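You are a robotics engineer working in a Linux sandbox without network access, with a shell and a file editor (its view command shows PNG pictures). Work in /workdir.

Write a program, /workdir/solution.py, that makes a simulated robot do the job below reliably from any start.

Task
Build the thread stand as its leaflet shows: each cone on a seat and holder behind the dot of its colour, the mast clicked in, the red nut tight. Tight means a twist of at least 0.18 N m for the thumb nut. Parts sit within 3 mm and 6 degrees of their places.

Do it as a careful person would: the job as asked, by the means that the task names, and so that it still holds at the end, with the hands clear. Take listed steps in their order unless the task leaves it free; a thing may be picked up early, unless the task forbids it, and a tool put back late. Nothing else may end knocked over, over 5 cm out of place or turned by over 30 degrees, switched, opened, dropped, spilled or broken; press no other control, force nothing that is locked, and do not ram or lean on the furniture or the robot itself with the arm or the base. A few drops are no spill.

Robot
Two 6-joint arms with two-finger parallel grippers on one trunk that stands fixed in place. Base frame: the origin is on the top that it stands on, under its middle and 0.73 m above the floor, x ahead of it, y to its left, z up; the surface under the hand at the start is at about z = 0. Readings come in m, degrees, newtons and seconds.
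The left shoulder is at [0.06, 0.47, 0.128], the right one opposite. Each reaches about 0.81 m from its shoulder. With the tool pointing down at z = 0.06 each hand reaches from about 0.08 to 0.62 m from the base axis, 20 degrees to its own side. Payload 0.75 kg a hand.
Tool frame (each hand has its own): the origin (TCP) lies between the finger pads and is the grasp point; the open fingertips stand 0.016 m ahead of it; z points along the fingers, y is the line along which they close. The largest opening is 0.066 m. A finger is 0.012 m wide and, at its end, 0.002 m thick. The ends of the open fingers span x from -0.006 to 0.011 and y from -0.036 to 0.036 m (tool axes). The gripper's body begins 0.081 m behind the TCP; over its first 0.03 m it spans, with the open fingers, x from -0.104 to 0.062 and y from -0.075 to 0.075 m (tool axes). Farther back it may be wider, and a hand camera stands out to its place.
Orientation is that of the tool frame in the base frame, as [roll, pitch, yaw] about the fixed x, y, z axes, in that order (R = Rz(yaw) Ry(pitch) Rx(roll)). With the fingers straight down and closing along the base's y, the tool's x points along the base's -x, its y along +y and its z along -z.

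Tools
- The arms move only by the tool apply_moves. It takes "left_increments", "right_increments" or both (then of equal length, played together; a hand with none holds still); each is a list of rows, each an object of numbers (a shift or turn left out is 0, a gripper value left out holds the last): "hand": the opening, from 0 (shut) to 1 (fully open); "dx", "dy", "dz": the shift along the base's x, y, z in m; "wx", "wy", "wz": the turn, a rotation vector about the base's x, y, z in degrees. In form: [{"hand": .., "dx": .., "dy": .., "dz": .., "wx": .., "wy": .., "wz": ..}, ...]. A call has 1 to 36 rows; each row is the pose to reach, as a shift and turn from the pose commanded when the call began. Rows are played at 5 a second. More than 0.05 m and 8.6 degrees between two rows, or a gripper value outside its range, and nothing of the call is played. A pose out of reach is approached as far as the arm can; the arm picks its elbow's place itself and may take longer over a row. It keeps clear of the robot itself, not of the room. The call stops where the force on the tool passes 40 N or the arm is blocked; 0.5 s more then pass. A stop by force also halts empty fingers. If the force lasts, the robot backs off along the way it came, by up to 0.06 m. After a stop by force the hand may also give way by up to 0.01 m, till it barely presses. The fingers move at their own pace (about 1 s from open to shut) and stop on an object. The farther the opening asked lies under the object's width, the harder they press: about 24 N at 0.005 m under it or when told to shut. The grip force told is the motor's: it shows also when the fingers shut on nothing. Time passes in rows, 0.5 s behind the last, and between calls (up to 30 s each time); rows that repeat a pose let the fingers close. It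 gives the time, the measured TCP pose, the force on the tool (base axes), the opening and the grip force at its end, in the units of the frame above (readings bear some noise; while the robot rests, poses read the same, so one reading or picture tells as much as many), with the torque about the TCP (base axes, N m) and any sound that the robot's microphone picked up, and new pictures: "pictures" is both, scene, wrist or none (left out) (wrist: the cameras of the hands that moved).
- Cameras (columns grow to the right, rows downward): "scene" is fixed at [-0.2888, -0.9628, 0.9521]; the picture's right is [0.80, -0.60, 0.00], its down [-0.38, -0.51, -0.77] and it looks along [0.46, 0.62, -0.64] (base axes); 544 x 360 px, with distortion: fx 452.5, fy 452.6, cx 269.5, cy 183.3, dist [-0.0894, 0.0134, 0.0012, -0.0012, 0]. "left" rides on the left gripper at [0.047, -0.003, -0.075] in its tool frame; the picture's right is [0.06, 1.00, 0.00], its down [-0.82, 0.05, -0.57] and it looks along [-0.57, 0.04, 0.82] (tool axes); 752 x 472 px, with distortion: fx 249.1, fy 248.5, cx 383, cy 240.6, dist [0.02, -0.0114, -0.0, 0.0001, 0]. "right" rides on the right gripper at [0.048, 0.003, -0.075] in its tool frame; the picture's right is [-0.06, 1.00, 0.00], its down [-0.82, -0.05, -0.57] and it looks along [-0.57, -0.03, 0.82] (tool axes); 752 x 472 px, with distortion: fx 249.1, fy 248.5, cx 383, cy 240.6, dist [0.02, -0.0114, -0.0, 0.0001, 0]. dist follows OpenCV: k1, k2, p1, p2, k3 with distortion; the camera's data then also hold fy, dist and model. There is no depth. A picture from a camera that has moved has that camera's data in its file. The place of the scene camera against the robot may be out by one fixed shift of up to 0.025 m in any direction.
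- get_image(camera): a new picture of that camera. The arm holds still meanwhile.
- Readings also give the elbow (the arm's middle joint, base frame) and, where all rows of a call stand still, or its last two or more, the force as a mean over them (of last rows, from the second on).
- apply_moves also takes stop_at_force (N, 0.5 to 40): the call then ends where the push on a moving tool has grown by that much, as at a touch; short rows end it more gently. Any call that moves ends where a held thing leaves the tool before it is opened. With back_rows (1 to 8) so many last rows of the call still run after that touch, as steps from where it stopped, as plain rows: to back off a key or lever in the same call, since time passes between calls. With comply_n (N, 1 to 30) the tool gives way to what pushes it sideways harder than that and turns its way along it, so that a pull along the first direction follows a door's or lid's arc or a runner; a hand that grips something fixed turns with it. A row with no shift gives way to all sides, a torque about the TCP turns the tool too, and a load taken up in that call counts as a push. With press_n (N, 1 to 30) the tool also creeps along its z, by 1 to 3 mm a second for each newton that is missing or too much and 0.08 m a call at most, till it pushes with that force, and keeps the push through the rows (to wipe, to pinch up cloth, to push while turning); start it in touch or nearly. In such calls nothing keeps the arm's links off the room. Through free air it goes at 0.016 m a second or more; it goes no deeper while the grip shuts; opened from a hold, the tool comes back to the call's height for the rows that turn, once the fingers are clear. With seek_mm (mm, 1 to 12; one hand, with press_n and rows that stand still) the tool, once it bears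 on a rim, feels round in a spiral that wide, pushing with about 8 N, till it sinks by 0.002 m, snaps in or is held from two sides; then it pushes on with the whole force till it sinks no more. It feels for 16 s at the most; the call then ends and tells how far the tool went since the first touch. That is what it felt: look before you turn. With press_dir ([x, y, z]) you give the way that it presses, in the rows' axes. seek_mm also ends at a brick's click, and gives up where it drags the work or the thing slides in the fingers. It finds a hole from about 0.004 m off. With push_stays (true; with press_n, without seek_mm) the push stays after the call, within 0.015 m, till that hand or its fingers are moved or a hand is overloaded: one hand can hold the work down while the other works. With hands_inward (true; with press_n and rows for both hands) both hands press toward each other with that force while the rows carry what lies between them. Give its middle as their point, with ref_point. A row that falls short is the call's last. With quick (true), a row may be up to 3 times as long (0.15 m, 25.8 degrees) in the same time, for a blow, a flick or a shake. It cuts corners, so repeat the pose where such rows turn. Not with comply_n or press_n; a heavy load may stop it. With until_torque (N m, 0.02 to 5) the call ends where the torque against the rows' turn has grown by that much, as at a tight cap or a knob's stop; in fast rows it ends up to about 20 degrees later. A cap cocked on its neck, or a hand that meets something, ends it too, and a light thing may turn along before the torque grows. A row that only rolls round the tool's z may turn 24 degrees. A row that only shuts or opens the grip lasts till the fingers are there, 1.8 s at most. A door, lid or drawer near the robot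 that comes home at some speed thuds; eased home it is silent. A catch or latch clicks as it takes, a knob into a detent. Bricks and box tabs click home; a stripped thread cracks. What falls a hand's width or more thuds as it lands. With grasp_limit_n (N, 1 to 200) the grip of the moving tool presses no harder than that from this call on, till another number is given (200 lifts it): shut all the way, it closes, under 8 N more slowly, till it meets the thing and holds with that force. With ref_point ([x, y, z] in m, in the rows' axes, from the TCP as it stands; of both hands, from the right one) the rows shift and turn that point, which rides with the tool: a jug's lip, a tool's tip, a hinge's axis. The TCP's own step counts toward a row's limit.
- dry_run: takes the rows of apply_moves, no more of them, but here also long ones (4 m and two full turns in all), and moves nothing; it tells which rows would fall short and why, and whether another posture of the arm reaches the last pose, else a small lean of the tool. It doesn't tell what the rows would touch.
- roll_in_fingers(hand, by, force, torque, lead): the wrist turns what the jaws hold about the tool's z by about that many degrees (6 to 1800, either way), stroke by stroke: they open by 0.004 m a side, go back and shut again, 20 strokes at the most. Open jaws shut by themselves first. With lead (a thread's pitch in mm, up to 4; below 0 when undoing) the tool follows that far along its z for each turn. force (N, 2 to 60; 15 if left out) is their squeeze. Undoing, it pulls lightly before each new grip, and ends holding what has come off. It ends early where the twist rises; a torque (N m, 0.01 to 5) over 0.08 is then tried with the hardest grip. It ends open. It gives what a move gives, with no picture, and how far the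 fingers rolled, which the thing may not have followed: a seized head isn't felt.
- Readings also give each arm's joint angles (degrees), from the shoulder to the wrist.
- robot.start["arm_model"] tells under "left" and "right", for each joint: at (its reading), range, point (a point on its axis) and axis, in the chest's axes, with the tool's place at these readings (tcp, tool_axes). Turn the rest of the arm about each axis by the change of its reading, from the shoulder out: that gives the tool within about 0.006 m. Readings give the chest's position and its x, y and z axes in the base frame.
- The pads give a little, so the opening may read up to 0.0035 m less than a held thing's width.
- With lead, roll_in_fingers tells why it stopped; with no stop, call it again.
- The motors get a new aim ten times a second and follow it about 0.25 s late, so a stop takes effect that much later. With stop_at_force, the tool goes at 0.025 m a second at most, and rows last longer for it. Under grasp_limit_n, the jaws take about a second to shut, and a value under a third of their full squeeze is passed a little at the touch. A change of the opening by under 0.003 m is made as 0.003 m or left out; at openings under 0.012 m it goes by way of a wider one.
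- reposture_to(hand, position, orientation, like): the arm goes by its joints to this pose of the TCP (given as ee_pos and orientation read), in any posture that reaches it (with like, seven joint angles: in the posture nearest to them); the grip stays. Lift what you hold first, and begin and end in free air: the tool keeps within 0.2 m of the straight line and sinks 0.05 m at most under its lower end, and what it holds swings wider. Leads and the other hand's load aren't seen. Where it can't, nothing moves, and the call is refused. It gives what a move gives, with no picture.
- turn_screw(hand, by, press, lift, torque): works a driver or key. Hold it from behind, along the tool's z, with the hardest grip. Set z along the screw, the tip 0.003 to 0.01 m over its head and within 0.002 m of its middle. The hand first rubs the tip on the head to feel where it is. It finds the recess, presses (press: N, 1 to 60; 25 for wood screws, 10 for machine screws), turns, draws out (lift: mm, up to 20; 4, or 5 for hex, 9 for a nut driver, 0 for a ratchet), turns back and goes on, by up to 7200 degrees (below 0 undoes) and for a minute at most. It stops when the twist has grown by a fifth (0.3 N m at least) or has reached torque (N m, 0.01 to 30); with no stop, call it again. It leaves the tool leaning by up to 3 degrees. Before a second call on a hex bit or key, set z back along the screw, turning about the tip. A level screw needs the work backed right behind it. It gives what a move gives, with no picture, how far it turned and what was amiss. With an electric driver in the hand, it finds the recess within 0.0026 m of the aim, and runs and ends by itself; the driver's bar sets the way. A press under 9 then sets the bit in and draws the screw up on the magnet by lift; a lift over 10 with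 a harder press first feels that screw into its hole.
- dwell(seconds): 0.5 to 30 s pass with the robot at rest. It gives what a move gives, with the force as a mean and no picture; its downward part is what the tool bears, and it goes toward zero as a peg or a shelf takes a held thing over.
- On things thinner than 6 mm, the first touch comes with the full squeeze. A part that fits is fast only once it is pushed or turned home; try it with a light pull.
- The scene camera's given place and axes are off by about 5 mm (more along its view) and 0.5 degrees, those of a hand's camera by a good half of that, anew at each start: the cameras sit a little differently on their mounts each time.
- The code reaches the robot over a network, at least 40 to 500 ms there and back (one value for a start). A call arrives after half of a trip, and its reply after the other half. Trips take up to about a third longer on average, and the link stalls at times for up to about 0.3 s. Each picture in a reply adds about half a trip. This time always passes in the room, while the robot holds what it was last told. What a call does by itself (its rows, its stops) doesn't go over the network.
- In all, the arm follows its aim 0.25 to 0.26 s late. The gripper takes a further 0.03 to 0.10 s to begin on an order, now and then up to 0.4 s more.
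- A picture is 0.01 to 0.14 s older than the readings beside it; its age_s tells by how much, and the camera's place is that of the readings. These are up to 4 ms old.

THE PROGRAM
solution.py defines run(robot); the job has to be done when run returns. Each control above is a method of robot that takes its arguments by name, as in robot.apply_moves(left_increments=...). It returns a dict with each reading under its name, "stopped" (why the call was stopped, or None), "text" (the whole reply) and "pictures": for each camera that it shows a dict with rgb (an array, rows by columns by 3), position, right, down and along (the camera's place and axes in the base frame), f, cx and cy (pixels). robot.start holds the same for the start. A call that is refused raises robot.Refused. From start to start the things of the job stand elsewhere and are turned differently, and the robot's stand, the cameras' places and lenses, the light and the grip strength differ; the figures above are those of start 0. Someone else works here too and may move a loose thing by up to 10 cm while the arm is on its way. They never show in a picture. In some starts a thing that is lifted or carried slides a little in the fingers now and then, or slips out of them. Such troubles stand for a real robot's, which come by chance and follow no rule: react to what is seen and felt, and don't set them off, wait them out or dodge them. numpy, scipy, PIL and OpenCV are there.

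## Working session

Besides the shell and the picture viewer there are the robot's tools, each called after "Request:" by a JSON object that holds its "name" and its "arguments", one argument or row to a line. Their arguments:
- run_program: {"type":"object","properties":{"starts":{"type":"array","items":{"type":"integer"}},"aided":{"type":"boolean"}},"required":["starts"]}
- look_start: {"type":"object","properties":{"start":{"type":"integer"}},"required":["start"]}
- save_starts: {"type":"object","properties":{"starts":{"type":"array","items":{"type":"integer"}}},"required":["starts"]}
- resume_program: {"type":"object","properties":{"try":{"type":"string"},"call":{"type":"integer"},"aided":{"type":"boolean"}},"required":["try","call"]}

Start 0 reads:
time_s: 0.0
left_ee_pos: [0.2727, 0.0986, 0.2815]
left_orientation: [179.5, -0.3, 180.0]
left_contact_force: [0.2, -0.3, -0.1]
left_moment: [0.03, 0.03, 0.0]
left_width: 0.0661
left_grip_force: 0.1
left_joint angles: [60.2, 16.4, 0.0, 57.7, 0.1, 106.6, 60.2]
left_elbow: [0.13, 0.3471, 0.399]
right_ee_pos: [0.3179, -0.155, 0.2445]
right_orientation: [-179.5, -0.6, -179.9]
right_contact_force: [0.4, 0.7, -0.5]
right_moment: [-0.01, -0.04, -0.02]
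right_width: 0.0661
right_grip_force: 0.1
right_joint angles: [50.6, 10.2, 0.0, 73.8, 0.2, 96.9, 50.5]
right_elbow: [0.1311, -0.3841, 0.4131]
chest position: [0.0002, -0.0001, 0.128]
chest axes: [[1.0, 0.0004, 0.0], [-0.0004, 1.0, 0.0], [0.0, 0.0, 1.0]]
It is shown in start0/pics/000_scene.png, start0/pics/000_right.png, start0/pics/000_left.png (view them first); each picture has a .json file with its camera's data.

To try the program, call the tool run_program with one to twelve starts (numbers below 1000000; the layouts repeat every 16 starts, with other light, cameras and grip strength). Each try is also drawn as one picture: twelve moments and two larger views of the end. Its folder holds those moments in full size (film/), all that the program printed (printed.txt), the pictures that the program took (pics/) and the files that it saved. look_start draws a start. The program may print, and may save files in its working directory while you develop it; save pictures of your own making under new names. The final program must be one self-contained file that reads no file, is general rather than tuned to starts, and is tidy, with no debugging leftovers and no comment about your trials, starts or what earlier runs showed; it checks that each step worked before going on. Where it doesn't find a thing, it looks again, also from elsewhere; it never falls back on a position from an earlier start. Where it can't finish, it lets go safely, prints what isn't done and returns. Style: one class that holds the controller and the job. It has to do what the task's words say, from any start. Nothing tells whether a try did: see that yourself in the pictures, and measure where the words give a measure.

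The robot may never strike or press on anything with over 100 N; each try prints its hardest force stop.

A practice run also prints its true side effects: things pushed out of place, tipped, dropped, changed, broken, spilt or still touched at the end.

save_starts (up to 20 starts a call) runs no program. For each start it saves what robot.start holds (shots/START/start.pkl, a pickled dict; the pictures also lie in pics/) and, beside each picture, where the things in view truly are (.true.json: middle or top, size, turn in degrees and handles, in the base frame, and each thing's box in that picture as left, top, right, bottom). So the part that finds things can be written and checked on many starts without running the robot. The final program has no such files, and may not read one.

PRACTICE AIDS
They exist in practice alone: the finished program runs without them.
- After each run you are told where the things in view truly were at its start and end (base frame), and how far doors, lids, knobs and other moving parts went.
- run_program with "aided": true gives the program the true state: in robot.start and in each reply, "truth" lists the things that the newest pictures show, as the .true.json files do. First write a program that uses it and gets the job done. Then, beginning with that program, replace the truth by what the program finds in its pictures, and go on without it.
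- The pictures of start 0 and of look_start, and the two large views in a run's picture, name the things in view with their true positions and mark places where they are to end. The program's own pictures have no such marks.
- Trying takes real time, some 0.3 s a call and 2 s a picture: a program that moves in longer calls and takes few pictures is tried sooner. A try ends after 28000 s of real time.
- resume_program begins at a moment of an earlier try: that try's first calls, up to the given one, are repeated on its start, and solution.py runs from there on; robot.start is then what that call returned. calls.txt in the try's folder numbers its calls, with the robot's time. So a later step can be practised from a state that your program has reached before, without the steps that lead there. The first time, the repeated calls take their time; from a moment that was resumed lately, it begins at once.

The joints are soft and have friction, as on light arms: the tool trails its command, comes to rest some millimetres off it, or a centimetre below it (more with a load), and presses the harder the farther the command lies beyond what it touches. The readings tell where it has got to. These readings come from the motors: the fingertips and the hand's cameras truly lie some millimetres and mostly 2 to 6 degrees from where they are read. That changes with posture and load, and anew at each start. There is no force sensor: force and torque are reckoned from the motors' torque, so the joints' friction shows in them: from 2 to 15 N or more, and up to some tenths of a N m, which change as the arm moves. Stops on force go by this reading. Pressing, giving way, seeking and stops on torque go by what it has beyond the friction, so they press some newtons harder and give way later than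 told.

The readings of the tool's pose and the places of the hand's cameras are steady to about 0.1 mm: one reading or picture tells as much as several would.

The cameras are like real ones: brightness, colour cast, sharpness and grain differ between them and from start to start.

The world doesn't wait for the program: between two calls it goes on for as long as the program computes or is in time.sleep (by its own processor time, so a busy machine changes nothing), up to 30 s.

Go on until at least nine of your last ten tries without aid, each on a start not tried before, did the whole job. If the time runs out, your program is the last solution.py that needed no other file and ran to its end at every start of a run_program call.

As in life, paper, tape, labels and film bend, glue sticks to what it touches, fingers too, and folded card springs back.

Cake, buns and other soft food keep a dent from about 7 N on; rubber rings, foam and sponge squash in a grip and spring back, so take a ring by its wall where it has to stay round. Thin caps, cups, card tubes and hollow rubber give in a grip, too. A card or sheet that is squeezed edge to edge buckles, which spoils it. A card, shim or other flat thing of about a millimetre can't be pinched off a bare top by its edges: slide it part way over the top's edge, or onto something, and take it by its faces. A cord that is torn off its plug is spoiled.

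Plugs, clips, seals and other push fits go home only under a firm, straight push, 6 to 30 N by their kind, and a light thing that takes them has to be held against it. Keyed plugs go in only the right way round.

```bash
cd /workdir; ls -laR . | head -50; nproc; free -g; python3 -c "import cv2, scipy, numpy; print(cv2.__version__, scipy.__version__, numpy.__version__)"; pip list 2>/dev/null
```

```text
.:
total 16
drwxr-xr-x  4 agent agent 4096 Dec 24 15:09 .
drwxr-xr-x 22 root  root  4096 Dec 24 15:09 ..
drwxr-xr-x  2 agent agent 4096 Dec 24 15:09 pics
drwxr-xr-x  3 agent agent 4096 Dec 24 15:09 start0

./pics:
total 8
drwxr-xr-x 2 agent agent 4096 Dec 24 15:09 .
drwxr-xr-x 4 agent agent 4096 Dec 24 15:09 ..

./start0:
total 12
drwxr-xr-x 3 agent agent 4096 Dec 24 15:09 .
drwxr-xr-x 4 agent agent 4096 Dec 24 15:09 ..
drwxr-xr-x 2 agent agent 4096 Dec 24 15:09 pics

./start0/pics:
total 1244
drwxr-xr-x 2 agent agent   4096 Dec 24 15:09 .
drwxr-xr-x 3 agent agent   4096 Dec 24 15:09 ..
-rw-r--r-- 1 agent agent    269 Jan  1  1970 000_left.json
-rw-r--r-- 1 agent agent 502457 Jan  1  1970 000_left.png
-rw-r--r-- 1 agent agent    275 Jan  1  1970 000_right.json
-rw-r--r-- 1 agent agent 453517 Jan  1  1970 000_right.png
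-rw-r--r-- 1 agent agent    278 Jan  1  1970 000_scene.json
-rw-r--r-- 1 agent agent 292596 Jan  1  1970 000_scene.png
2
               total        used        free      shared  buff/cache   available
Mem:               3           0           3           0           0           3
Swap:              0           0           0
4.12.0 1.16.1 2.3.5
```

View /workdir/start0/pics/000_scene.png

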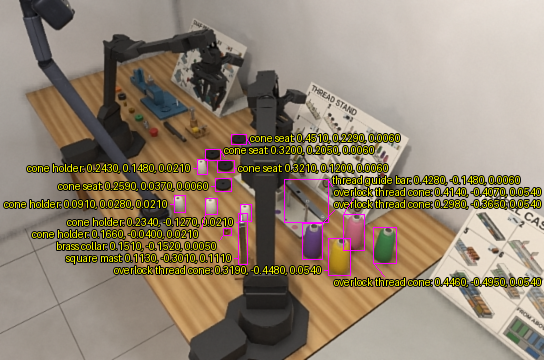

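View /workdir/start0/pics/000_right.png

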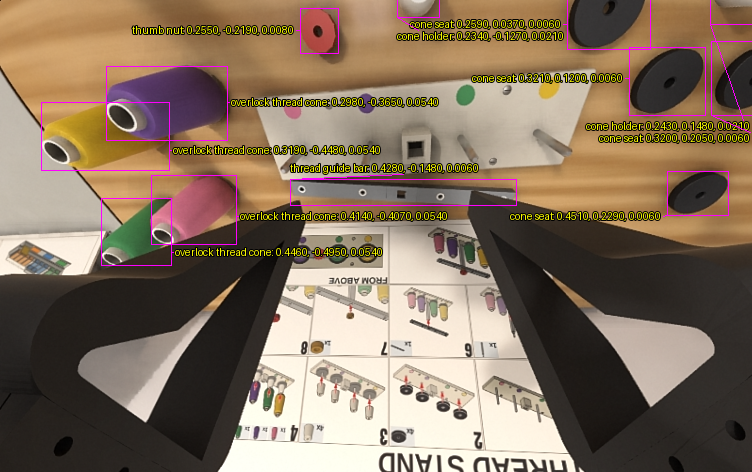

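View /workdir/start0/pics/000_left.png

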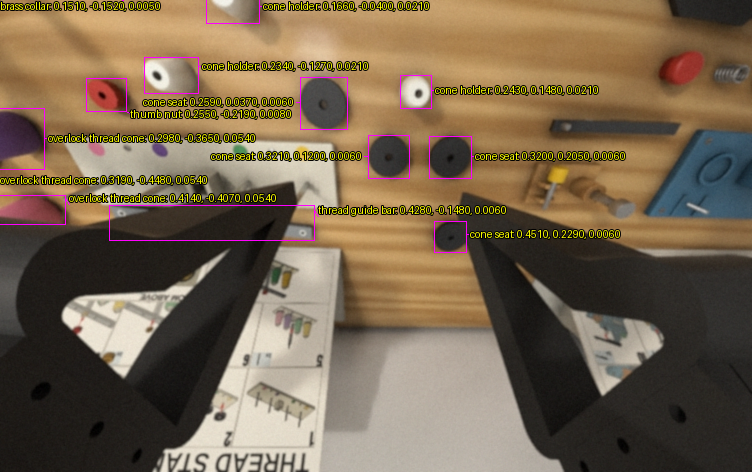

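Request:
{"name": "save_starts", "arguments": {
  "starts": [0,1,2,3,4,5,6,7,8,9,10,11,12,13,14,15]
}}

```text
shots/0: start.pkl, pics/000_scene.true.json, pics/000_right.true.json, pics/000_left.true.json
shots/1: start.pkl, pics/000_scene.true.json, pics/000_right.true.json, pics/000_left.true.json
shots/2: start.pkl, pics/000_scene.true.json, pics/000_right.true.json, pics/000_left.true.json
shots/3: start.pkl, pics/000_scene.true.json, pics/000_right.true.json, pics/000_left.true.json
shots/4: start.pkl, pics/000_scene.true.json, pics/000_right.true.json, pics/000_left.true.json
shots/5: start.pkl, pics/000_scene.true.json, pics/000_right.true.json, pics/000_left.true.json
shots/6: start.pkl, pics/000_scene.true.json, pics/000_right.true.json, pics/000_left.true.json
shots/7: start.pkl, pics/000_scene.true.json, pics/000_right.true.json, pics/000_left.true.json
shots/8: start.pkl, pics/000_scene.true.json, pics/000_right.true.json, pics/000_left.true.json
shots/9: start.pkl, pics/000_scene.true.json, pics/000_right.true.json, pics/000_left.true.json
shots/10: start.pkl, pics/000_scene.true.json, pics/000_right.true.json, pics/000_left.true.json
shots/11: start.pkl, pics/000_scene.true.json, pics/000_right.true.json, pics/000_left.true.json
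shots/12: start.pkl, pics/000_scene.true.json, pics/000_right.true.json, pics/000_left.true.json
shots/13: start.pkl, pics/000_scene.true.json, pics/000_right.true.json, pics/000_left.true.json
shots/14: start.pkl, pics/000_scene.true.json, pics/000_right.true.json, pics/000_left.true.json
shots/15: start.pkl, pics/000_scene.true.json, pics/000_right.true.json, pics/000_left.true.json
```

```bash
cd /workdir; cat start0/pics/*.json; ls -R shots | head -30; cat shots/0/pics/*scene.true.json
```

```text
{"position": [0.2262, 0.0953, 0.3568], "right": [-0.0614, 0.998, 0.0097], "down": [0.819, 0.0448, 0.572], "along": [0.5704, 0.0431, -0.8203], "f": 249.1, "cx": 383.0, "cy": 240.6, "fy": 248.5, "dist": [0.02, -0.0114, -0.0, 0.0001, 0], "model": "radial", "age_s": 0.013}{"position": [0.2716, -0.1518, 0.3206], "right": [0.0568, 0.9983, -0.0096], "down": [0.8222, -0.0413, 0.5677], "along": [0.5664, -0.0402, -0.8232], "f": 249.1, "cx": 383.0, "cy": 240.6, "fy": 248.5, "dist": [0.02, -0.0114, -0.0, 0.0001, 0], "model": "radial", "age_s": 0.015}{"position": [-0.2888, -0.9628, 0.9521], "right": [0.8008, -0.599, 0.0], "down": [-0.3806, -0.5088, -0.7721], "along": [0.4625, 0.6183, -0.6354], "f": 452.5, "cx": 269.5, "cy": 183.3, "fy": 452.6, "dist": [-0.0894, 0.0134, 0.0012, -0.0012, 0], "model": "radial", "age_s": 0.036}shots:
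0
1
10
11
12
13
14
15
2
3
4
5
6
7
8
9

shots/0:
pics
start.pkl

shots/0/pics:
000_left.json
000_left.png
000_left.true.json
000_right.json
000_right.png
000_right.true.json
000_scene.json
{"time_s": 0.0, "things": [{"name": "cone seat", "centre": [0.259, 0.037, 0.006], "size": [0.056, 0.053, 0.011], "yaw": -109.0, "tilt": 0, "foot_top_z": [0.0, 0.011], "box": [215, 178, 231, 191]}, {"name": "cone holder", "centre": [0.243, 0.148, 0.021], "size": [0.035, 0.035, 0.041], "yaw": -91.0, "tilt": 0, "foot_top_z": [0.0, 0.041], "box": [197, 159, 207, 174]}, {"name": "overlock thread cone", "centre": [0.319, -0.448, 0.054], "size": [0.056, 0.053, 0.108], "yaw": -89.0, "tilt": 0, "foot_top_z": [0.0, 0.108], "box": [328, 238, 350, 275]}, {"name": "cone seat", "centre": [0.32, 0.205, 0.006], "size": [0.056, 0.053, 0.011], "yaw": -65.0, "tilt": 0, "foot_top_z": [0.0, 0.011], "box": [205, 149, 220, 160]}, {"name": "cone holder", "centre": [0.091, 0.028, 0.021], "size": [0.035, 0.035, 0.041], "yaw": -121.0, "tilt": 0, "foot_top_z": [0.0, 0.041], "box": [174, 195, 185, 212]}, {"name": "overlock thread cone", "centre": [0.446, -0.495, 0.054], "size": [0.056, 0.053, 0.108], "yaw": 131.0, "tilt": 0, "foot_top_z": [0.0, 0.108], "box": [373, 227, 396, 263]}, {"name": "cone seat", "centre": [0.321, 0.12, 0.006], "size": [0.056, 0.053, 0.011], "yaw": -88.0, "tilt": 0, "foot_top_z": [0.0, 0.011], "box": [217, 160, 234, 172]}, {"name": "cone holder", "centre": [0.234, -0.127, 0.021], "size": [0.035, 0.035, 0.041], "yaw": -77.0, "tilt": 0, "foot_top_z": [0.0, 0.041], "box": [240, 204, 251, 221]}, {"name": "overlock thread cone", "centre": [0.298, -0.365, 0.054], "size": [0.056, 0.053, 0.108], "yaw": -76.0, "tilt": 0, "foot_top_z": [0.0, 0.108], "box": [302, 223, 322, 259]}, {"name": "cone seat",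 "centre": [0.451, 0.229, 0.006], "size": [0.056, 0.053, 0.011], "yaw": -130.0, "tilt": 0, "foot_top_z": [0.0, 0.011], "box": [231, 134, 246, 144]}, {"name": "cone holder", "centre": [0.166, -0.04, 0.021], "size": [0.035, 0.035, 0.041], "yaw": -100.0, "tilt": 0, "foot_top_z": [0.0, 0.041], "box": [205, 198, 217, 214]}, {"name": "overlock thread cone", "centre": [0.414, -0.407, 0.054], "size": [0.056, 0.053, 0.108], "yaw": -101.0, "tilt": 0, "foot_top_z": [0.0, 0.108], "box": [343, 214, 364, 250]}, {"name": "thread guide bar", "centre": [0.428, -0.148, 0.006], "size": [0.296, 0.022, 0.012], "yaw": 84.0, "tilt": 0, "foot_top_z": [0.0, 0.012], "box": [284, 179, 328, 222]}, {"name": "brass collar", "centre": [0.151, -0.152, 0.005], "size": [0.022, 0.021, 0.01], "yaw": 99.0, "tilt": 0, "foot_top_z": [0.0, 0.01], "box": [223, 228, 231, 235]}, {"name": "square mast", "centre": [0.113, -0.301, 0.111], "size": [0.016, 0.016, 0.201], "yaw": -122.0, "tilt": 0, "foot_top_z": [0.01, 0.211], "box": [238, 213, 247, 264]}, {"name": "thumb nut", "centre": [0.255, -0.219, 0.008], "size": [0.032, 0.032, 0.016], "yaw": -46.0, "tilt": 0, "foot_top_z": [0.0, 0.016]}]}
```

```bash
cd /workdir; cat > show_true.py <<'E'
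import json,sys,glob
for s in sys.argv[1:]:
    seen={}
    for c in ['scene','left','right']:
        d=json.load(open(f'shots/{s}/pics/000_{c}.true.json'))
        for t in d['things']:
            seen[(t['name'],tuple(t['centre']))]=t
        ks=[k for k in d if k not in('things','time_s')]
        if ks: print(ks)
    print('start',s)
    for k in sorted(seen): 
        t=seen[k]; print('  ',t['name'],t['centre'],t['size'],t['yaw'],t['tilt'],t['foot_top_z'],{a:b for a,b in t.items() if a not in ('name','centre','size','yaw','tilt','foot_top_z','box')})
E
python3 show_true.py 0 1 2; python3 -c "
import pickle
d=pickle.load(open('shots/0/start.pkl','rb'))
for k,v in d.items():
    if k!='pictures': print(k,v)
print({k:(v if k!='rgb' else v.shape) for k,v in d['pictures']['left'].items()})
"
```

```text
start 0
   brass collar [0.151, -0.152, 0.005] [0.022, 0.021, 0.01] 99.0 0 [0.0, 0.01] {}
   cone holder [0.091, 0.028, 0.021] [0.035, 0.035, 0.041] -121.0 0 [0.0, 0.041] {}
   cone holder [0.166, -0.04, 0.021] [0.035, 0.035, 0.041] -100.0 0 [0.0, 0.041] {}
   cone holder [0.234, -0.127, 0.021] [0.035, 0.035, 0.041] -77.0 0 [0.0, 0.041] {}
   cone holder [0.243, 0.148, 0.021] [0.035, 0.035, 0.041] -91.0 0 [0.0, 0.041] {}
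   cone seat [0.259, 0.037, 0.006] [0.056, 0.053, 0.011] -109.0 0 [0.0, 0.011] {}
   cone seat [0.32, 0.205, 0.006] [0.056, 0.053, 0.011] -65.0 0 [0.0, 0.011] {}
   cone seat [0.321, 0.12, 0.006] [0.056, 0.053, 0.011] -88.0 0 [0.0, 0.011] {}
   cone seat [0.451, 0.229, 0.006] [0.056, 0.053, 0.011] -130.0 0 [0.0, 0.011] {}
   overlock thread cone [0.298, -0.365, 0.054] [0.056, 0.053, 0.108] -76.0 0 [0.0, 0.108] {}
   overlock thread cone [0.319, -0.448, 0.054] [0.056, 0.053, 0.108] -89.0 0 [0.0, 0.108] {}
   overlock thread cone [0.414, -0.407, 0.054] [0.056, 0.053, 0.108] -101.0 0 [0.0, 0.108] {}
   overlock thread cone [0.446, -0.495, 0.054] [0.056, 0.053, 0.108] 131.0 0 [0.0, 0.108] {}
   square mast [0.113, -0.301, 0.111] [0.016, 0.016, 0.201] -122.0 0 [0.01, 0.211] {}
   thread guide bar [0.428, -0.148, 0.006] [0.296, 0.022, 0.012] 84.0 0 [0.0, 0.012] {}
   thumb nut [0.255, -0.219, 0.008] [0.032, 0.032, 0.016] -46.0 0 [0.0, 0.016] {}
start 1
   brass collar [0.116, -0.019, 0.005] [0.022, 0.021, 0.01] -26.0 0 [0.0, 0.01] {}
   cone holder [0.144, 0.136, 0.021] [0.035, 0.035, 0.041] -91.0 0 [0.0, 0.041] {}
   cone holder [0.145, 0.071, 0.021] [0.035, 0.035, 0.041] -91.0 0 [0.0, 0.041] {}
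   cone holder [0.226, -0.052, 0.021] [0.035, 0.035, 0.041] -102.0 0 [0.0, 0.041] {}
   cone holder [0.254, 0.064, 0.021] [0.035, 0.035, 0.041] -87.0 0 [0.0, 0.041] {}
   cone seat [0.295, 0.189, 0.006] [0.056, 0.053, 0.011] -89.0 0 [0.0, 0.011] {}
   cone seat [0.346, 0.277, 0.006] [0.056, 0.053, 0.011] -93.0 0 [0.0, 0.011] {}
   cone seat [0.426, 0.155, 0.006] [0.056, 0.053, 0.011] -90.0 0 [0.0, 0.011] {}
   cone seat [0.563, 0.199, 0.006] [0.056, 0.053, 0.011] -127.0 0 [0.0, 0.011] {}
   overlock thread cone [0.262, -0.284, 0.054] [0.056, 0.053, 0.108] -76.0 0 [0.0, 0.108] {}
   overlock thread cone [0.27, -0.42, 0.054] [0.056, 0.053, 0.108] -107.0 0 [0.0, 0.108] {}
   overlock thread cone [0.344, -0.311, 0.054] [0.056, 0.053, 0.108] -100.0 0 [0.0, 0.108] {}
   overlock thread cone [0.399, -0.398, 0.054] [0.056, 0.053, 0.108] -89.0 0 [0.0, 0.108] {}
   square mast [0.135, -0.192, 0.111] [0.016, 0.016, 0.201] -109.0 0 [0.01, 0.211] {}
   thread guide bar [0.322, -0.06, 0.006] [0.296, 0.022, 0.012] -90.0 0 [0.0, 0.012] {}
   thumb nut [0.258, -0.208, 0.008] [0.032, 0.032, 0.016] -50.0 0 [0.0, 0.016] {}
start 2
   brass collar [0.481, -0.069, 0.005] [0.022, 0.021, 0.01] -151.0 0 [0.0, 0.01] {}
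   cone holder [0.14, 0.007, 0.021] [0.035, 0.035, 0.041] -59.0 0 [0.0, 0.041] {}
   cone holder [0.201, 0.024, 0.021] [0.035, 0.035, 0.041] -94.0 0 [0.0, 0.041] {}
   cone holder [0.217, -0.065, 0.021] [0.035, 0.035, 0.041] -121.0 0 [0.0, 0.041] {}
   cone holder [0.289, 0.21, 0.021] [0.035, 0.035, 0.041] 75.0 0 [0.0, 0.041] {}
   cone seat [0.337, 0.098, 0.006] [0.056, 0.053, 0.011] -85.0 0 [0.0, 0.011] {}
   cone seat [0.361, 0.208, 0.006] [0.056, 0.053, 0.011] -108.0 0 [0.0, 0.011] {}
   cone seat [0.425, 0.092, 0.006] [0.056, 0.053, 0.011] -95.0 0 [0.0, 0.011] {}
   cone seat [0.578, 0.19, 0.006] [0.056, 0.053, 0.011] -110.0 0 [0.0, 0.011] {}
   overlock thread cone [0.306, -0.371, 0.054] [0.056, 0.053, 0.108] -112.0 0 [0.0, 0.108] {}
   overlock thread cone [0.316, -0.489, 0.054] [0.056, 0.053, 0.108] -67.0 0 [0.0, 0.108] {}
   overlock thread cone [0.402, -0.483, 0.054] [0.056, 0.053, 0.108] -88.0 0 [0.0, 0.108] {}
   overlock thread cone [0.438, -0.394, 0.054] [0.056, 0.053, 0.108] -100.0 0 [0.0, 0.108] {}
   square mast [0.149, -0.215, 0.111] [0.016, 0.016, 0.201] -101.0 0 [0.01, 0.211] {}
   thread guide bar [0.306, -0.103, 0.006] [0.296, 0.022, 0.012] -90.0 0 [0.0, 0.012] {}
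   thumb nut [0.252, -0.149, 0.008] [0.032, 0.032, 0.016] -84.0 0 [0.0, 0.016] {}
stopped None
text time_s: 0.0
left_ee_pos: [0.2727, 0.0986, 0.2815]
left_orientation: [179.5, -0.3, 180.0]
left_contact_force: [0.2, -0.3, -0.1]
left_moment: [0.03, 0.03, 0.0]
left_width: 0.0661
left_grip_force: 0.1
left_joint angles: [60.2, 16.4, 0.0, 57.7, 0.1, 106.6, 60.2]
left_elbow: [0.13, 0.3471, 0.399]
right_ee_pos: [0.3179, -0.155, 0.2445]
right_orientation: [-179.5, -0.6, -179.9]
right_contact_force: [0.4, 0.7, -0.5]
right_moment: [-0.01, -0.04, -0.02]
right_width: 0.0661
right_grip_force: 0.1
right_joint angles: [50.6, 10.2, 0.0, 73.8, 0.2, 96.9, 50.5]
right_elbow: [0.1311, -0.3841, 0.4131]
chest position: [0.0002, -0.0001, 0.128]
chest axes: [[1.0, 0.0004, 0.0], [-0.0004, 1.0, 0.0], [0.0, 0.0, 1.0]]
time_s 0.0
left_ee_pos [0.2727, 0.0986, 0.2815]
left_orientation [179.5, -0.3, 180.0]
left_contact_force [0.2, -0.3, -0.1]
left_moment [0.03, 0.03, 0.0]
left_width 0.0661
left_grip_force 0.1
left_joint angles [60.2, 16.4, 0.0, 57.7, 0.1, 106.6, 60.2]
left_elbow [0.13, 0.3471, 0.399]
right_ee_pos [0.3179, -0.155, 0.2445]
right_orientation [-179.5, -0.6, -179.9]
right_contact_force [0.4, 0.7, -0.5]
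right_moment [-0.01, -0.04, -0.02]
right_width 0.0661
right_grip_force 0.1
right_joint angles [50.6, 10.2, 0.0, 73.8, 0.2, 96.9, 50.5]
right_elbow [0.1311, -0.3841, 0.4131]
chest position [0.0002, -0.0001, 0.128]
chest axes [[1.0, 0.0004, 0.0], [-0.0004, 1.0, 0.0], [0.0, 0.0, 1.0]]
arm_model {'left': {'at': [60.17, 16.38, 0.0, 57.71, 0.08, 106.57, 60.16], 'range': [[-175.0, 175.0], [-104.0, 70.0], [0.0, 0.0], [2.0, 178.0], [-175.0, 175.0], [-105.0, 126.0], [-175.0, 175.0]], 'point': [[0.06, 0.47, -0.048], [0.06, 0.47, 0.0], [0.06, 0.47, 0.0], [0.1305, 0.347, 0.2711], [0.2262, 0.1802, 0.3259], [0.274, 0.0968, 0.3533], [0.2733, 0.0977, 0.2486]], 'axis': [[0.0, 0.0, -1.0], [0.8675, 0.4974, 0.0], [0.0, 0.0, 0.0], [0.8675, 0.4974, 0.0], [-0.4784, 0.8343, -0.2742], [0.8677, 0.4971, -0.0013], [0.0068, -0.0092, 0.9999]], 'slides': [False, False, False, False, False, False, False], 'tcp': [0.2727, 0.0986, 0.1536], 'tool_axes': [[-1.0, -0.0002, 0.006], [-0.0001, 1.0, 0.0092], [-0.006, 0.0092, -0.9999]]}, 'right': {'at': [50.61, 10.17, 0.0, 73.8, 0.19, 96.87, 50.49], 'range': [[-175.0, 175.0], [-104.0, 70.0], [0.0, 0.0], [2.0, 178.0], [-175.0, 175.0], [-105.0, 126.0], [-175.0, 175.0]], 'point': [[0.06, -0.47, -0.048], [0.06, -0.47, 0.0], [0.06, -0.47, 0.0], [0.1308, -0.3838, 0.2848], [0.257, -0.23, 0.3058], [0.3201, -0.1532, 0.3163], [0.3189, -0.1542, 0.2116]], 'axis': [[0.0, 0.0, 1.0], [-0.7729, 0.6345, 0.0], [0.0, 0.0, 0.0], [-0.7729, 0.6345, 0.0], [0.631, 0.7686, 0.1051], [-0.7731, 0.6343, 0.0032], [-0.0118, -0.0093, -0.9999]], 'slides': [False, False, False, False, False, False, False], 'tcp': [0.3178, -0.155, 0.1166], 'tool_axes': [[-0.9999, -0.0017, 0.011], [-0.0018, 1.0, -0.0093], [-0.011, -0.0093, -0.9999]]}}
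{'position': array([0.2262, 0.0953, 0.3568]), 'right': array([-0.0614,  0.998 ,  0.0097]), 'down': array([0.819 , 0.0448, 0.572 ]), 'along': array([ 0.5704,  0.0431, -0.8203]), 'f': 249.1, 'cx': 383.0, 'cy': 240.6, 'fy': 248.5, 'dist': array([ 0.02  , -0.0114, -0.    ,  0.0001,  0.    ]), 'model': 'radial', 'age_s': 0.013, 'rgb': (472, 752, 3)}
```

```bash
cd /workdir; python3 -c "
from PIL import Image
for n,r in (('a',range(0,8)),('b',range(8,16))):
    W=Image.new('RGB',(544*3,360*3))
    for i,s in enumerate(r):
        im=Image.open(f'shots/{s}/pics/000_scene.png'); W.paste(im,((i%3)*544,(i//3)*360)); print(im.size)
    W.save(f'/tmp/sc_{n}.png')
"
```

```text
(544, 360)
(544, 360)
(544, 360)
(544, 360)
(544, 360)
(544, 360)
(544, 360)
(544, 360)
(544, 360)
(544, 360)
(544, 360)
(544, 360)
(544, 360)
(544, 360)
(544, 360)
(544, 360)
```

View /tmp/sc_a.png

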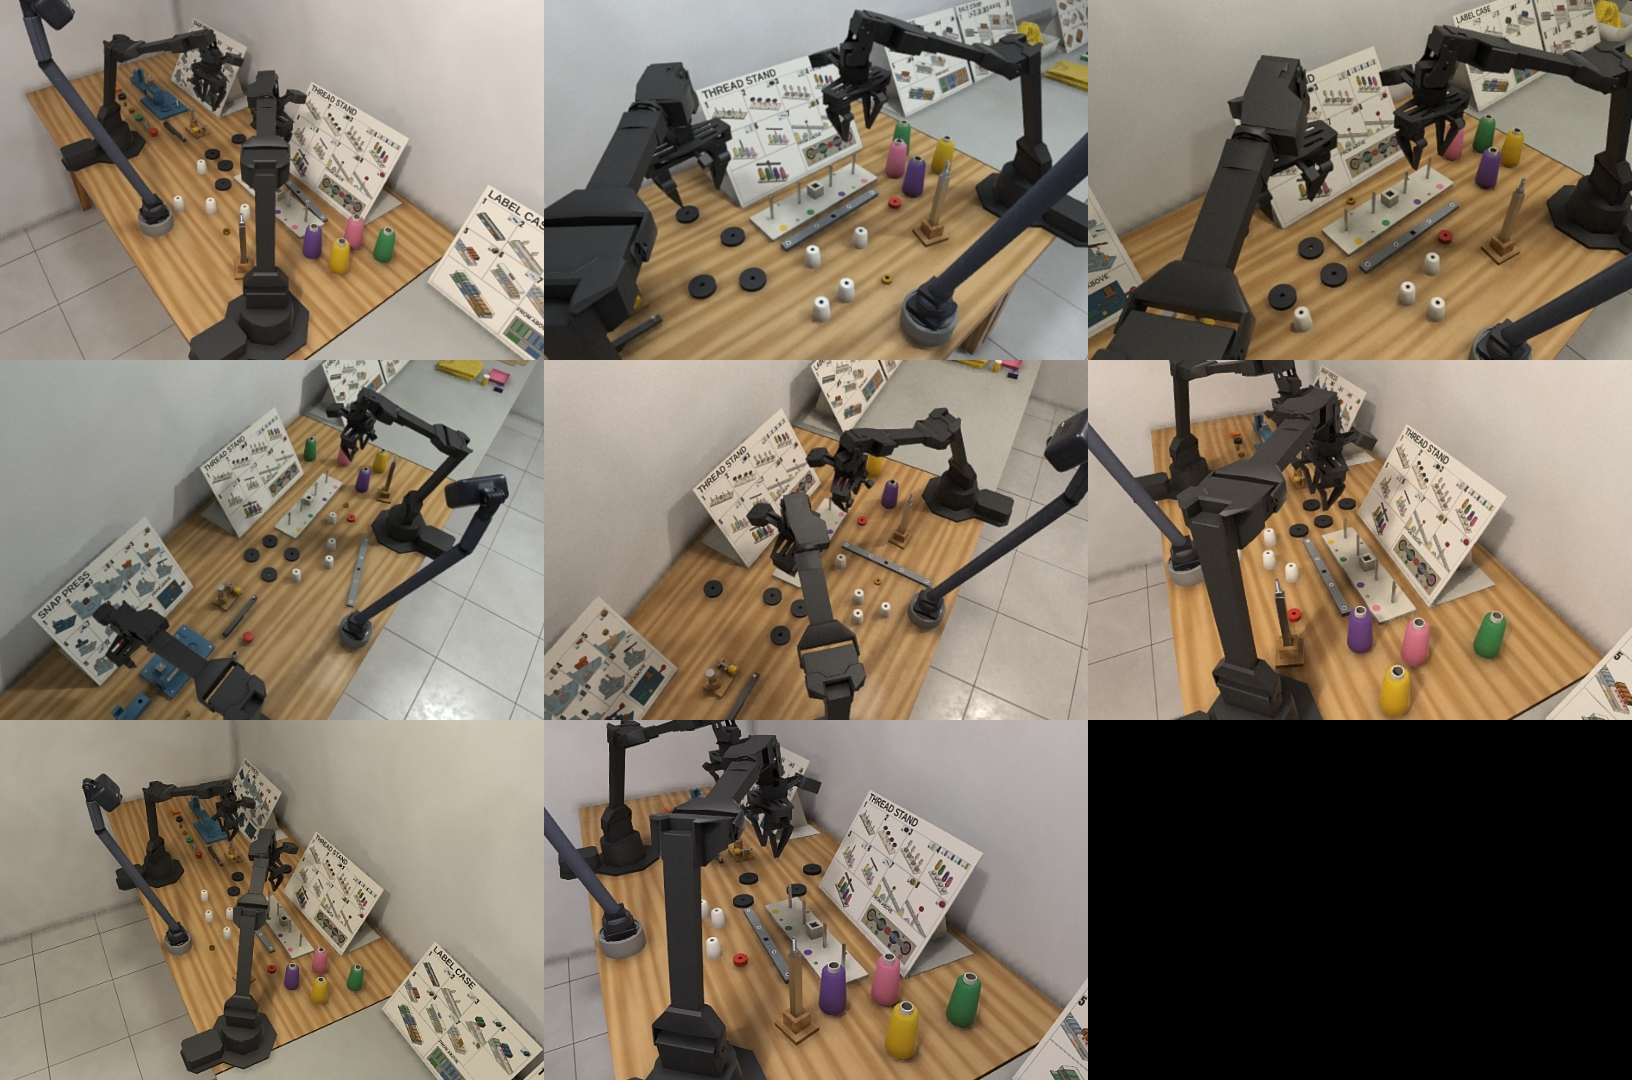

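View /tmp/sc_b.png

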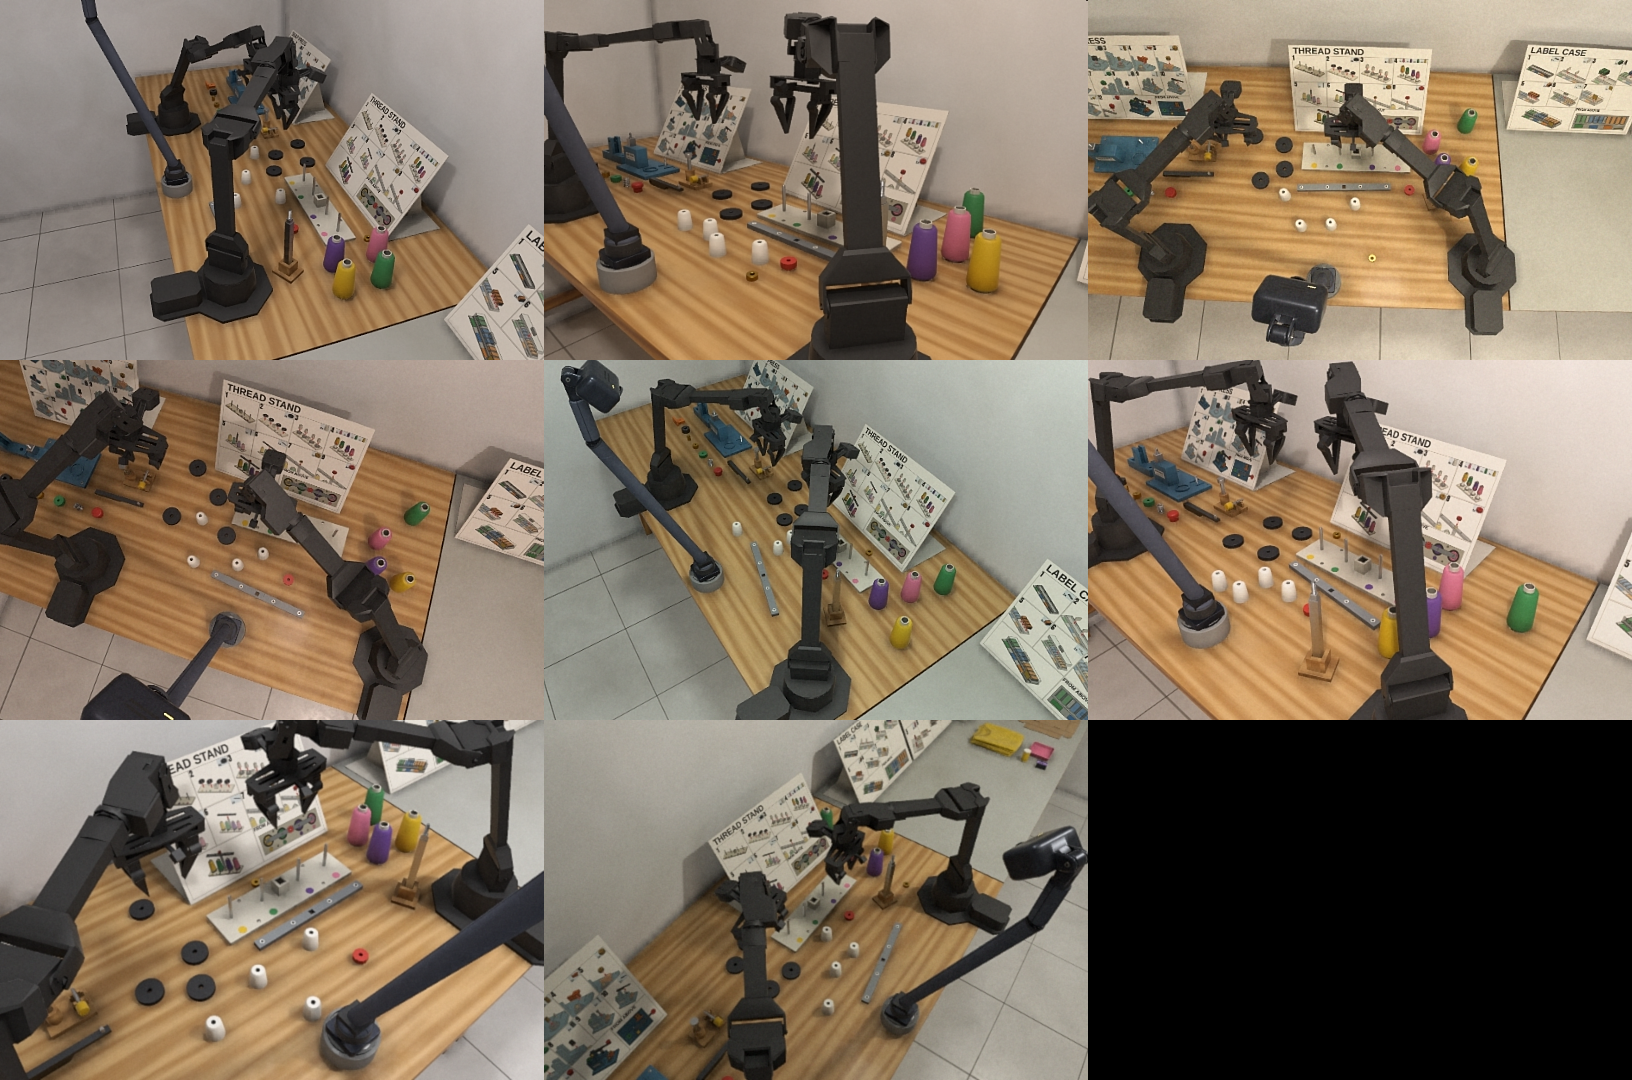

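```bash
cd /workdir; cat > layout.py <<'E'
import json,sys,glob,pickle
import numpy as np
L={}
for s in range(16):
    seen={}
    for c in ['scene','left','right']:
        d=json.load(open(f'shots/{s}/pics/000_{c}.true.json'))
        for t in d['things']:
            seen[(t['name'],tuple(t['centre']))]=t
    st=pickle.load(open(f'shots/{s}/start.pkl','rb'))
    print('start',s,st['left_ee_pos'],st['right_ee_pos'],st['chest position'],st['arm_model']['left']['point'][0], len(seen))
    by={}
    for k in sorted(seen):
        t=seen[k]; by.setdefault(t['name'],[]).append(t)
        L.setdefault(t['name'],[]).append(t['centre']+t['size'])
    print('   ',' | '.join(n.split()[-1]+':'+' '.join('%d,%d'%(t['centre'][0]*1000,t['centre'][1]*1000)+('@%d'%t['yaw'] if n.split()[-1] in('mast','bar') else '') for t in v) for n,v in by.items()))
for n,v in L.items():
    v=np.array(v); print(n,v.min(0),v.max(0))
E
python3 layout.py
```

```text
start 0 [0.2727, 0.0986, 0.2815] [0.3179, -0.155, 0.2445] [0.0002, -0.0001, 0.128] [0.06, 0.47, -0.048] 16
    collar:151,-152 | holder:91,28 166,-40 234,-127 243,148 | seat:259,37 320,205 321,120 451,229 | cone:298,-365 319,-448 414,-407 446,-495 | mast:113,-301@-122 | bar:428,-148@84 | nut:255,-219
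start 1 [0.3378, 0.2475, 0.2456] [0.2802, -0.0744, 0.2689] [0.0, -0.0, 0.1279] [0.06, 0.47, -0.048] 16
    collar:116,-19 | holder:144,136 145,71 226,-52 254,64 | seat:295,189 346,277 426,155 563,199 | cone:262,-284 270,-420 344,-311 399,-398 | mast:135,-192@-109 | bar:322,-60@-90 | nut:258,-208
start 2 [0.2992, 0.1906, 0.3018] [0.2794, -0.0796, 0.2683] [-0.0001, 0.0, 0.1281] [0.06, 0.47, -0.048] 16
    collar:481,-69 | holder:140,7 201,24 217,-65 289,210 | seat:337,98 361,208 425,92 578,190 | cone:306,-371 316,-489 402,-483 438,-394 | mast:149,-215@-101 | bar:306,-103@-90 | nut:252,-149
start 3 [0.3955, 0.4699, 0.2045] [0.2553, -0.3676, 0.3541] [-0.0001, 0.0001, 0.128] [0.06, 0.47, -0.048] 16
    collar:287,-460 | holder:202,-179 232,-250 265,-68 292,-359 | seat:329,-142 345,-26 425,-146 442,-58 | cone:276,-716 282,-576 416,-666 546,-609 | mast:188,-591@-69 | bar:104,-218@-72 | nut:238,-409
start 4 [0.3013, 0.1878, 0.3002] [0.2838, -0.0617, 0.2732] [0.0, -0.0, 0.1281] [0.06, 0.47, -0.048] 16
    collar:161,-34 | holder:105,52 165,107 189,48 287,-39 | seat:322,152 330,250 412,155 580,214 | cone:250,-338 353,-450 420,-351 466,-463 | mast:160,-218@-96 | bar:164,-103@-3 | nut:296,-220
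start 5 [0.3304, 0.1283, 0.2444] [0.3082, -0.1753, 0.2452] [0.0, 0.0, 0.1279] [0.06, 0.47, -0.048] 16
    holder:116,10 192,-55 219,37 230,-126 | seat:306,51 386,162 387,63 490,121 | cone:292,-531 295,-383 380,-457 525,-508 | pin:405,299 | mast:154,-343@-109 | bar:306,-149@-92 | nut:193,-254
start 6 [0.2973, 0.1929, 0.3071] [0.3465, -0.0736, 0.2436] [-0.0001, -0.0, 0.128] [0.06, 0.47, -0.048] 16
    collar:109,-69 | holder:155,85 182,211 185,-36 238,62 | seat:310,196 365,281 387,152 584,235 | cone:299,-355 354,-448 422,-336 493,-457 | bar:298,-41@-87 | leaflet:610,-104 | nut:264,-265
start 7 [0.3304, 0.1281, 0.273] [0.327, -0.1351, 0.2448] [-0.0001, -0.0001, 0.128] [0.06, 0.47, -0.048] 16
    collar:482,-356 | holder:182,-128 202,41 226,-17 | seat:315,50 370,159 466,35 560,124 | cone:341,-393 396,-537 445,-420 541,-533 | pin:405,299 | mast:257,-408@-76 | bar:303,-144@-92 | nut:225,-185
start 8 [0.2871, 0.0442, 0.2793] [0.2833, -0.2134, 0.3228] [-0.0, -0.0, 0.1279] [0.06, 0.47, -0.048] 16
    collar:483,-414 | holder:162,-142 228,-26 301,117 304,-162 | seat:337,0 376,99 469,18 482,148 | cone:329,-570 343,-482 438,-572 469,-486 | mast:220,-461@-59 | bar:99,-262@93 | nut:291,-313
start 9 [0.3139, 0.165, 0.2456] [0.3315, -0.1244, 0.245] [0.0, 0.0, 0.128] [0.06, 0.47, -0.048] 16
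    collar:154,-165 | holder:174,-37 203,124 210,-126 212,36 | seat:321,101 396,234 415,91 516,207 | cone:366,-393 399,-495 472,-412 604,-392 | mast:241,-374@-97 | bar:308,-132@-90 | nut:227,-187
start 10 [0.3408, 0.2429, 0.2463] [0.3459, -0.078, 0.2433] [0.0001, -0.0, 0.128] [0.06, 0.47, -0.048] 16
    collar:76,-139 | holder:168,82 175,-10 243,-81 265,140 | seat:314,223 355,149 440,159 469,260 | cone:362,-432 369,-348 447,-320 526,-439 | mast:268,-333@-73 | bar:299,-45@-88 | nut:295,-251
start 11 [0.313, 0.2782, 0.314] [0.2895, -0.0203, 0.2435] [0.0, -0.0001, 0.1279] [0.06, 0.47, -0.048] 16
    collar:196,-426 | holder:157,164 188,34 243,-27 291,185 | seat:264,96 272,280 375,162 449,259 | cone:278,-440 296,-352 384,-346 494,-437 | mast:192,-313@-67 | bar:123,-48@-97 | nut:191,-123
start 12 [0.3242, 0.144, 0.2448] [0.3335, -0.1202, 0.2674] [0.0, 0.0, 0.1281] [0.06, 0.47, -0.048] 16
    collar:481,-193 | holder:173,131 242,-20 288,-84 302,-4 | seat:335,91 363,204 411,97 464,226 | cone:343,-494 376,-361 471,-397 573,-433 | mast:245,-326@-114 | bar:148,-88@73 | nut:303,-187
start 13 [0.3195, 0.1535, 0.245] [0.3377, -0.1081, 0.2727] [-0.0, -0.0001, 0.1279] [0.06, 0.47, -0.048] 16
    collar:443,26 | holder:108,95 114,27 186,-56 186,22 | seat:245,221 268,106 377,210 389,105 | cone:201,-329 292,-354 394,-348 428,-500 | mast:79,-248@-66 | bar:254,-123@-98 | nut:179,-130
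start 14 [0.3238, 0.1437, 0.2442] [0.3306, -0.1262, 0.2443] [0.0, 0.0, 0.128] [0.06, 0.47, -0.048] 16
    collar:417,-103 | holder:85,13 161,175 201,50 208,-89 | seat:254,147 306,231 332,114 505,147 | cone:294,-485 307,-394 385,-403 424,-493 | mast:175,-352@-62 | bar:267,-144@-90 | nut:118,-145
start 15 [0.3293, 0.1316, 0.2743] [0.3074, -0.1758, 0.246] [-0.0003, 0.0, 0.128] [0.06, 0.47, -0.048] 16
    collar:209,-439 | holder:172,90 214,-106 220,-20 312,-108 | seat:328,52 340,135 472,132 497,52 | cone:329,-429 351,-541 436,-448 582,-504 | mast:237,-340@-112 | bar:125,-131@100 | nut:295,-212
brass collar [ 0.076 -0.46   0.005  0.022  0.021  0.01 ] [0.483 0.026 0.005 0.022 0.021 0.01 ]
cone holder [ 0.085 -0.359  0.021  0.035  0.035  0.041] [0.312 0.211 0.021 0.035 0.035 0.041]
cone seat [ 0.245 -0.146  0.006  0.056  0.053  0.011] [0.584 0.281 0.006 0.056 0.053 0.011]
overlock thread cone [ 0.201 -0.716  0.054  0.056  0.053  0.108] [ 0.604 -0.284  0.054  0.056  0.053  0.108]
square mast [ 0.079 -0.591  0.111  0.016  0.016  0.201] [ 0.268 -0.192  0.111  0.016  0.016  0.201]
thread guide bar [ 0.099 -0.262  0.006  0.296  0.022  0.012] [ 0.428 -0.041  0.006  0.296  0.022  0.012]
thumb nut [ 0.118 -0.409  0.008  0.032  0.032  0.016] [ 0.303 -0.123  0.008  0.032  0.032  0.016]
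pivot pin [0.405 0.299 0.03  0.02  0.062 0.02 ] [0.405 0.299 0.03  0.02  0.062 0.02 ]
thread stand leaflet [ 0.61  -0.104  0.133  0.42   0.193  0.265] [ 0.61  -0.104  0.133  0.42   0.193  0.265]
```

Request:
{"name": "look_start", "arguments": {
  "start": 10
}}

```text
time_s: 0.0
left_ee_pos: [0.3408, 0.2429, 0.2463]
left_orientation: [179.6, -0.3, -180.0]
left_contact_force: [-0.1, -0.5, 0.3]
left_moment: [-0.02, -0.03, 0.02]
left_width: 0.066
left_grip_force: 0.0
left_joint angles: [39.0, 0.8, 0.0, 85.6, -0.1, 94.1, 38.9]
left_elbow: [0.1089, 0.4299, 0.427]
right_ee_pos: [0.3459, -0.078, 0.2433]
right_orientation: [-179.3, -0.5, -179.9]
right_contact_force: [-0.8, 0.1, -1.0]
right_moment: [0.02, 0.01, 0.01]
right_width: 0.066
right_grip_force: 0.1
right_joint angles: [53.9, 29.6, 0.0, 44.2, 0.0, 107.0, 53.8]
right_elbow: [0.178, -0.3081, 0.3591]
chest position: [0.0001, -0.0, 0.128]
chest axes: [[1.0, 0.0004, 0.0], [-0.0004, 1.0, 0.0], [0.0, 0.0, 1.0]]
pictures: runs/002_start10/pics/000_scene.png, runs/002_start10/pics/000_right.png, runs/002_start10/pics/000_left.png
```

View /workdir/runs/002_start10/pics/000_scene.png

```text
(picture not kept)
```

```bash
cd /workdir; python3 -c "
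from PIL import Image
W=Image.new('RGB',(752*2,472*3))
for i,s in enumerate([1,2,5,9,10,13]):
    im=Image.open(f'shots/{s}/pics/000_right.png').rotate(180); W.paste(im,((i%2)*752,(i//2)*472))
W.save(f'/tmp/r.png')
"
```

```text
(no output)
```

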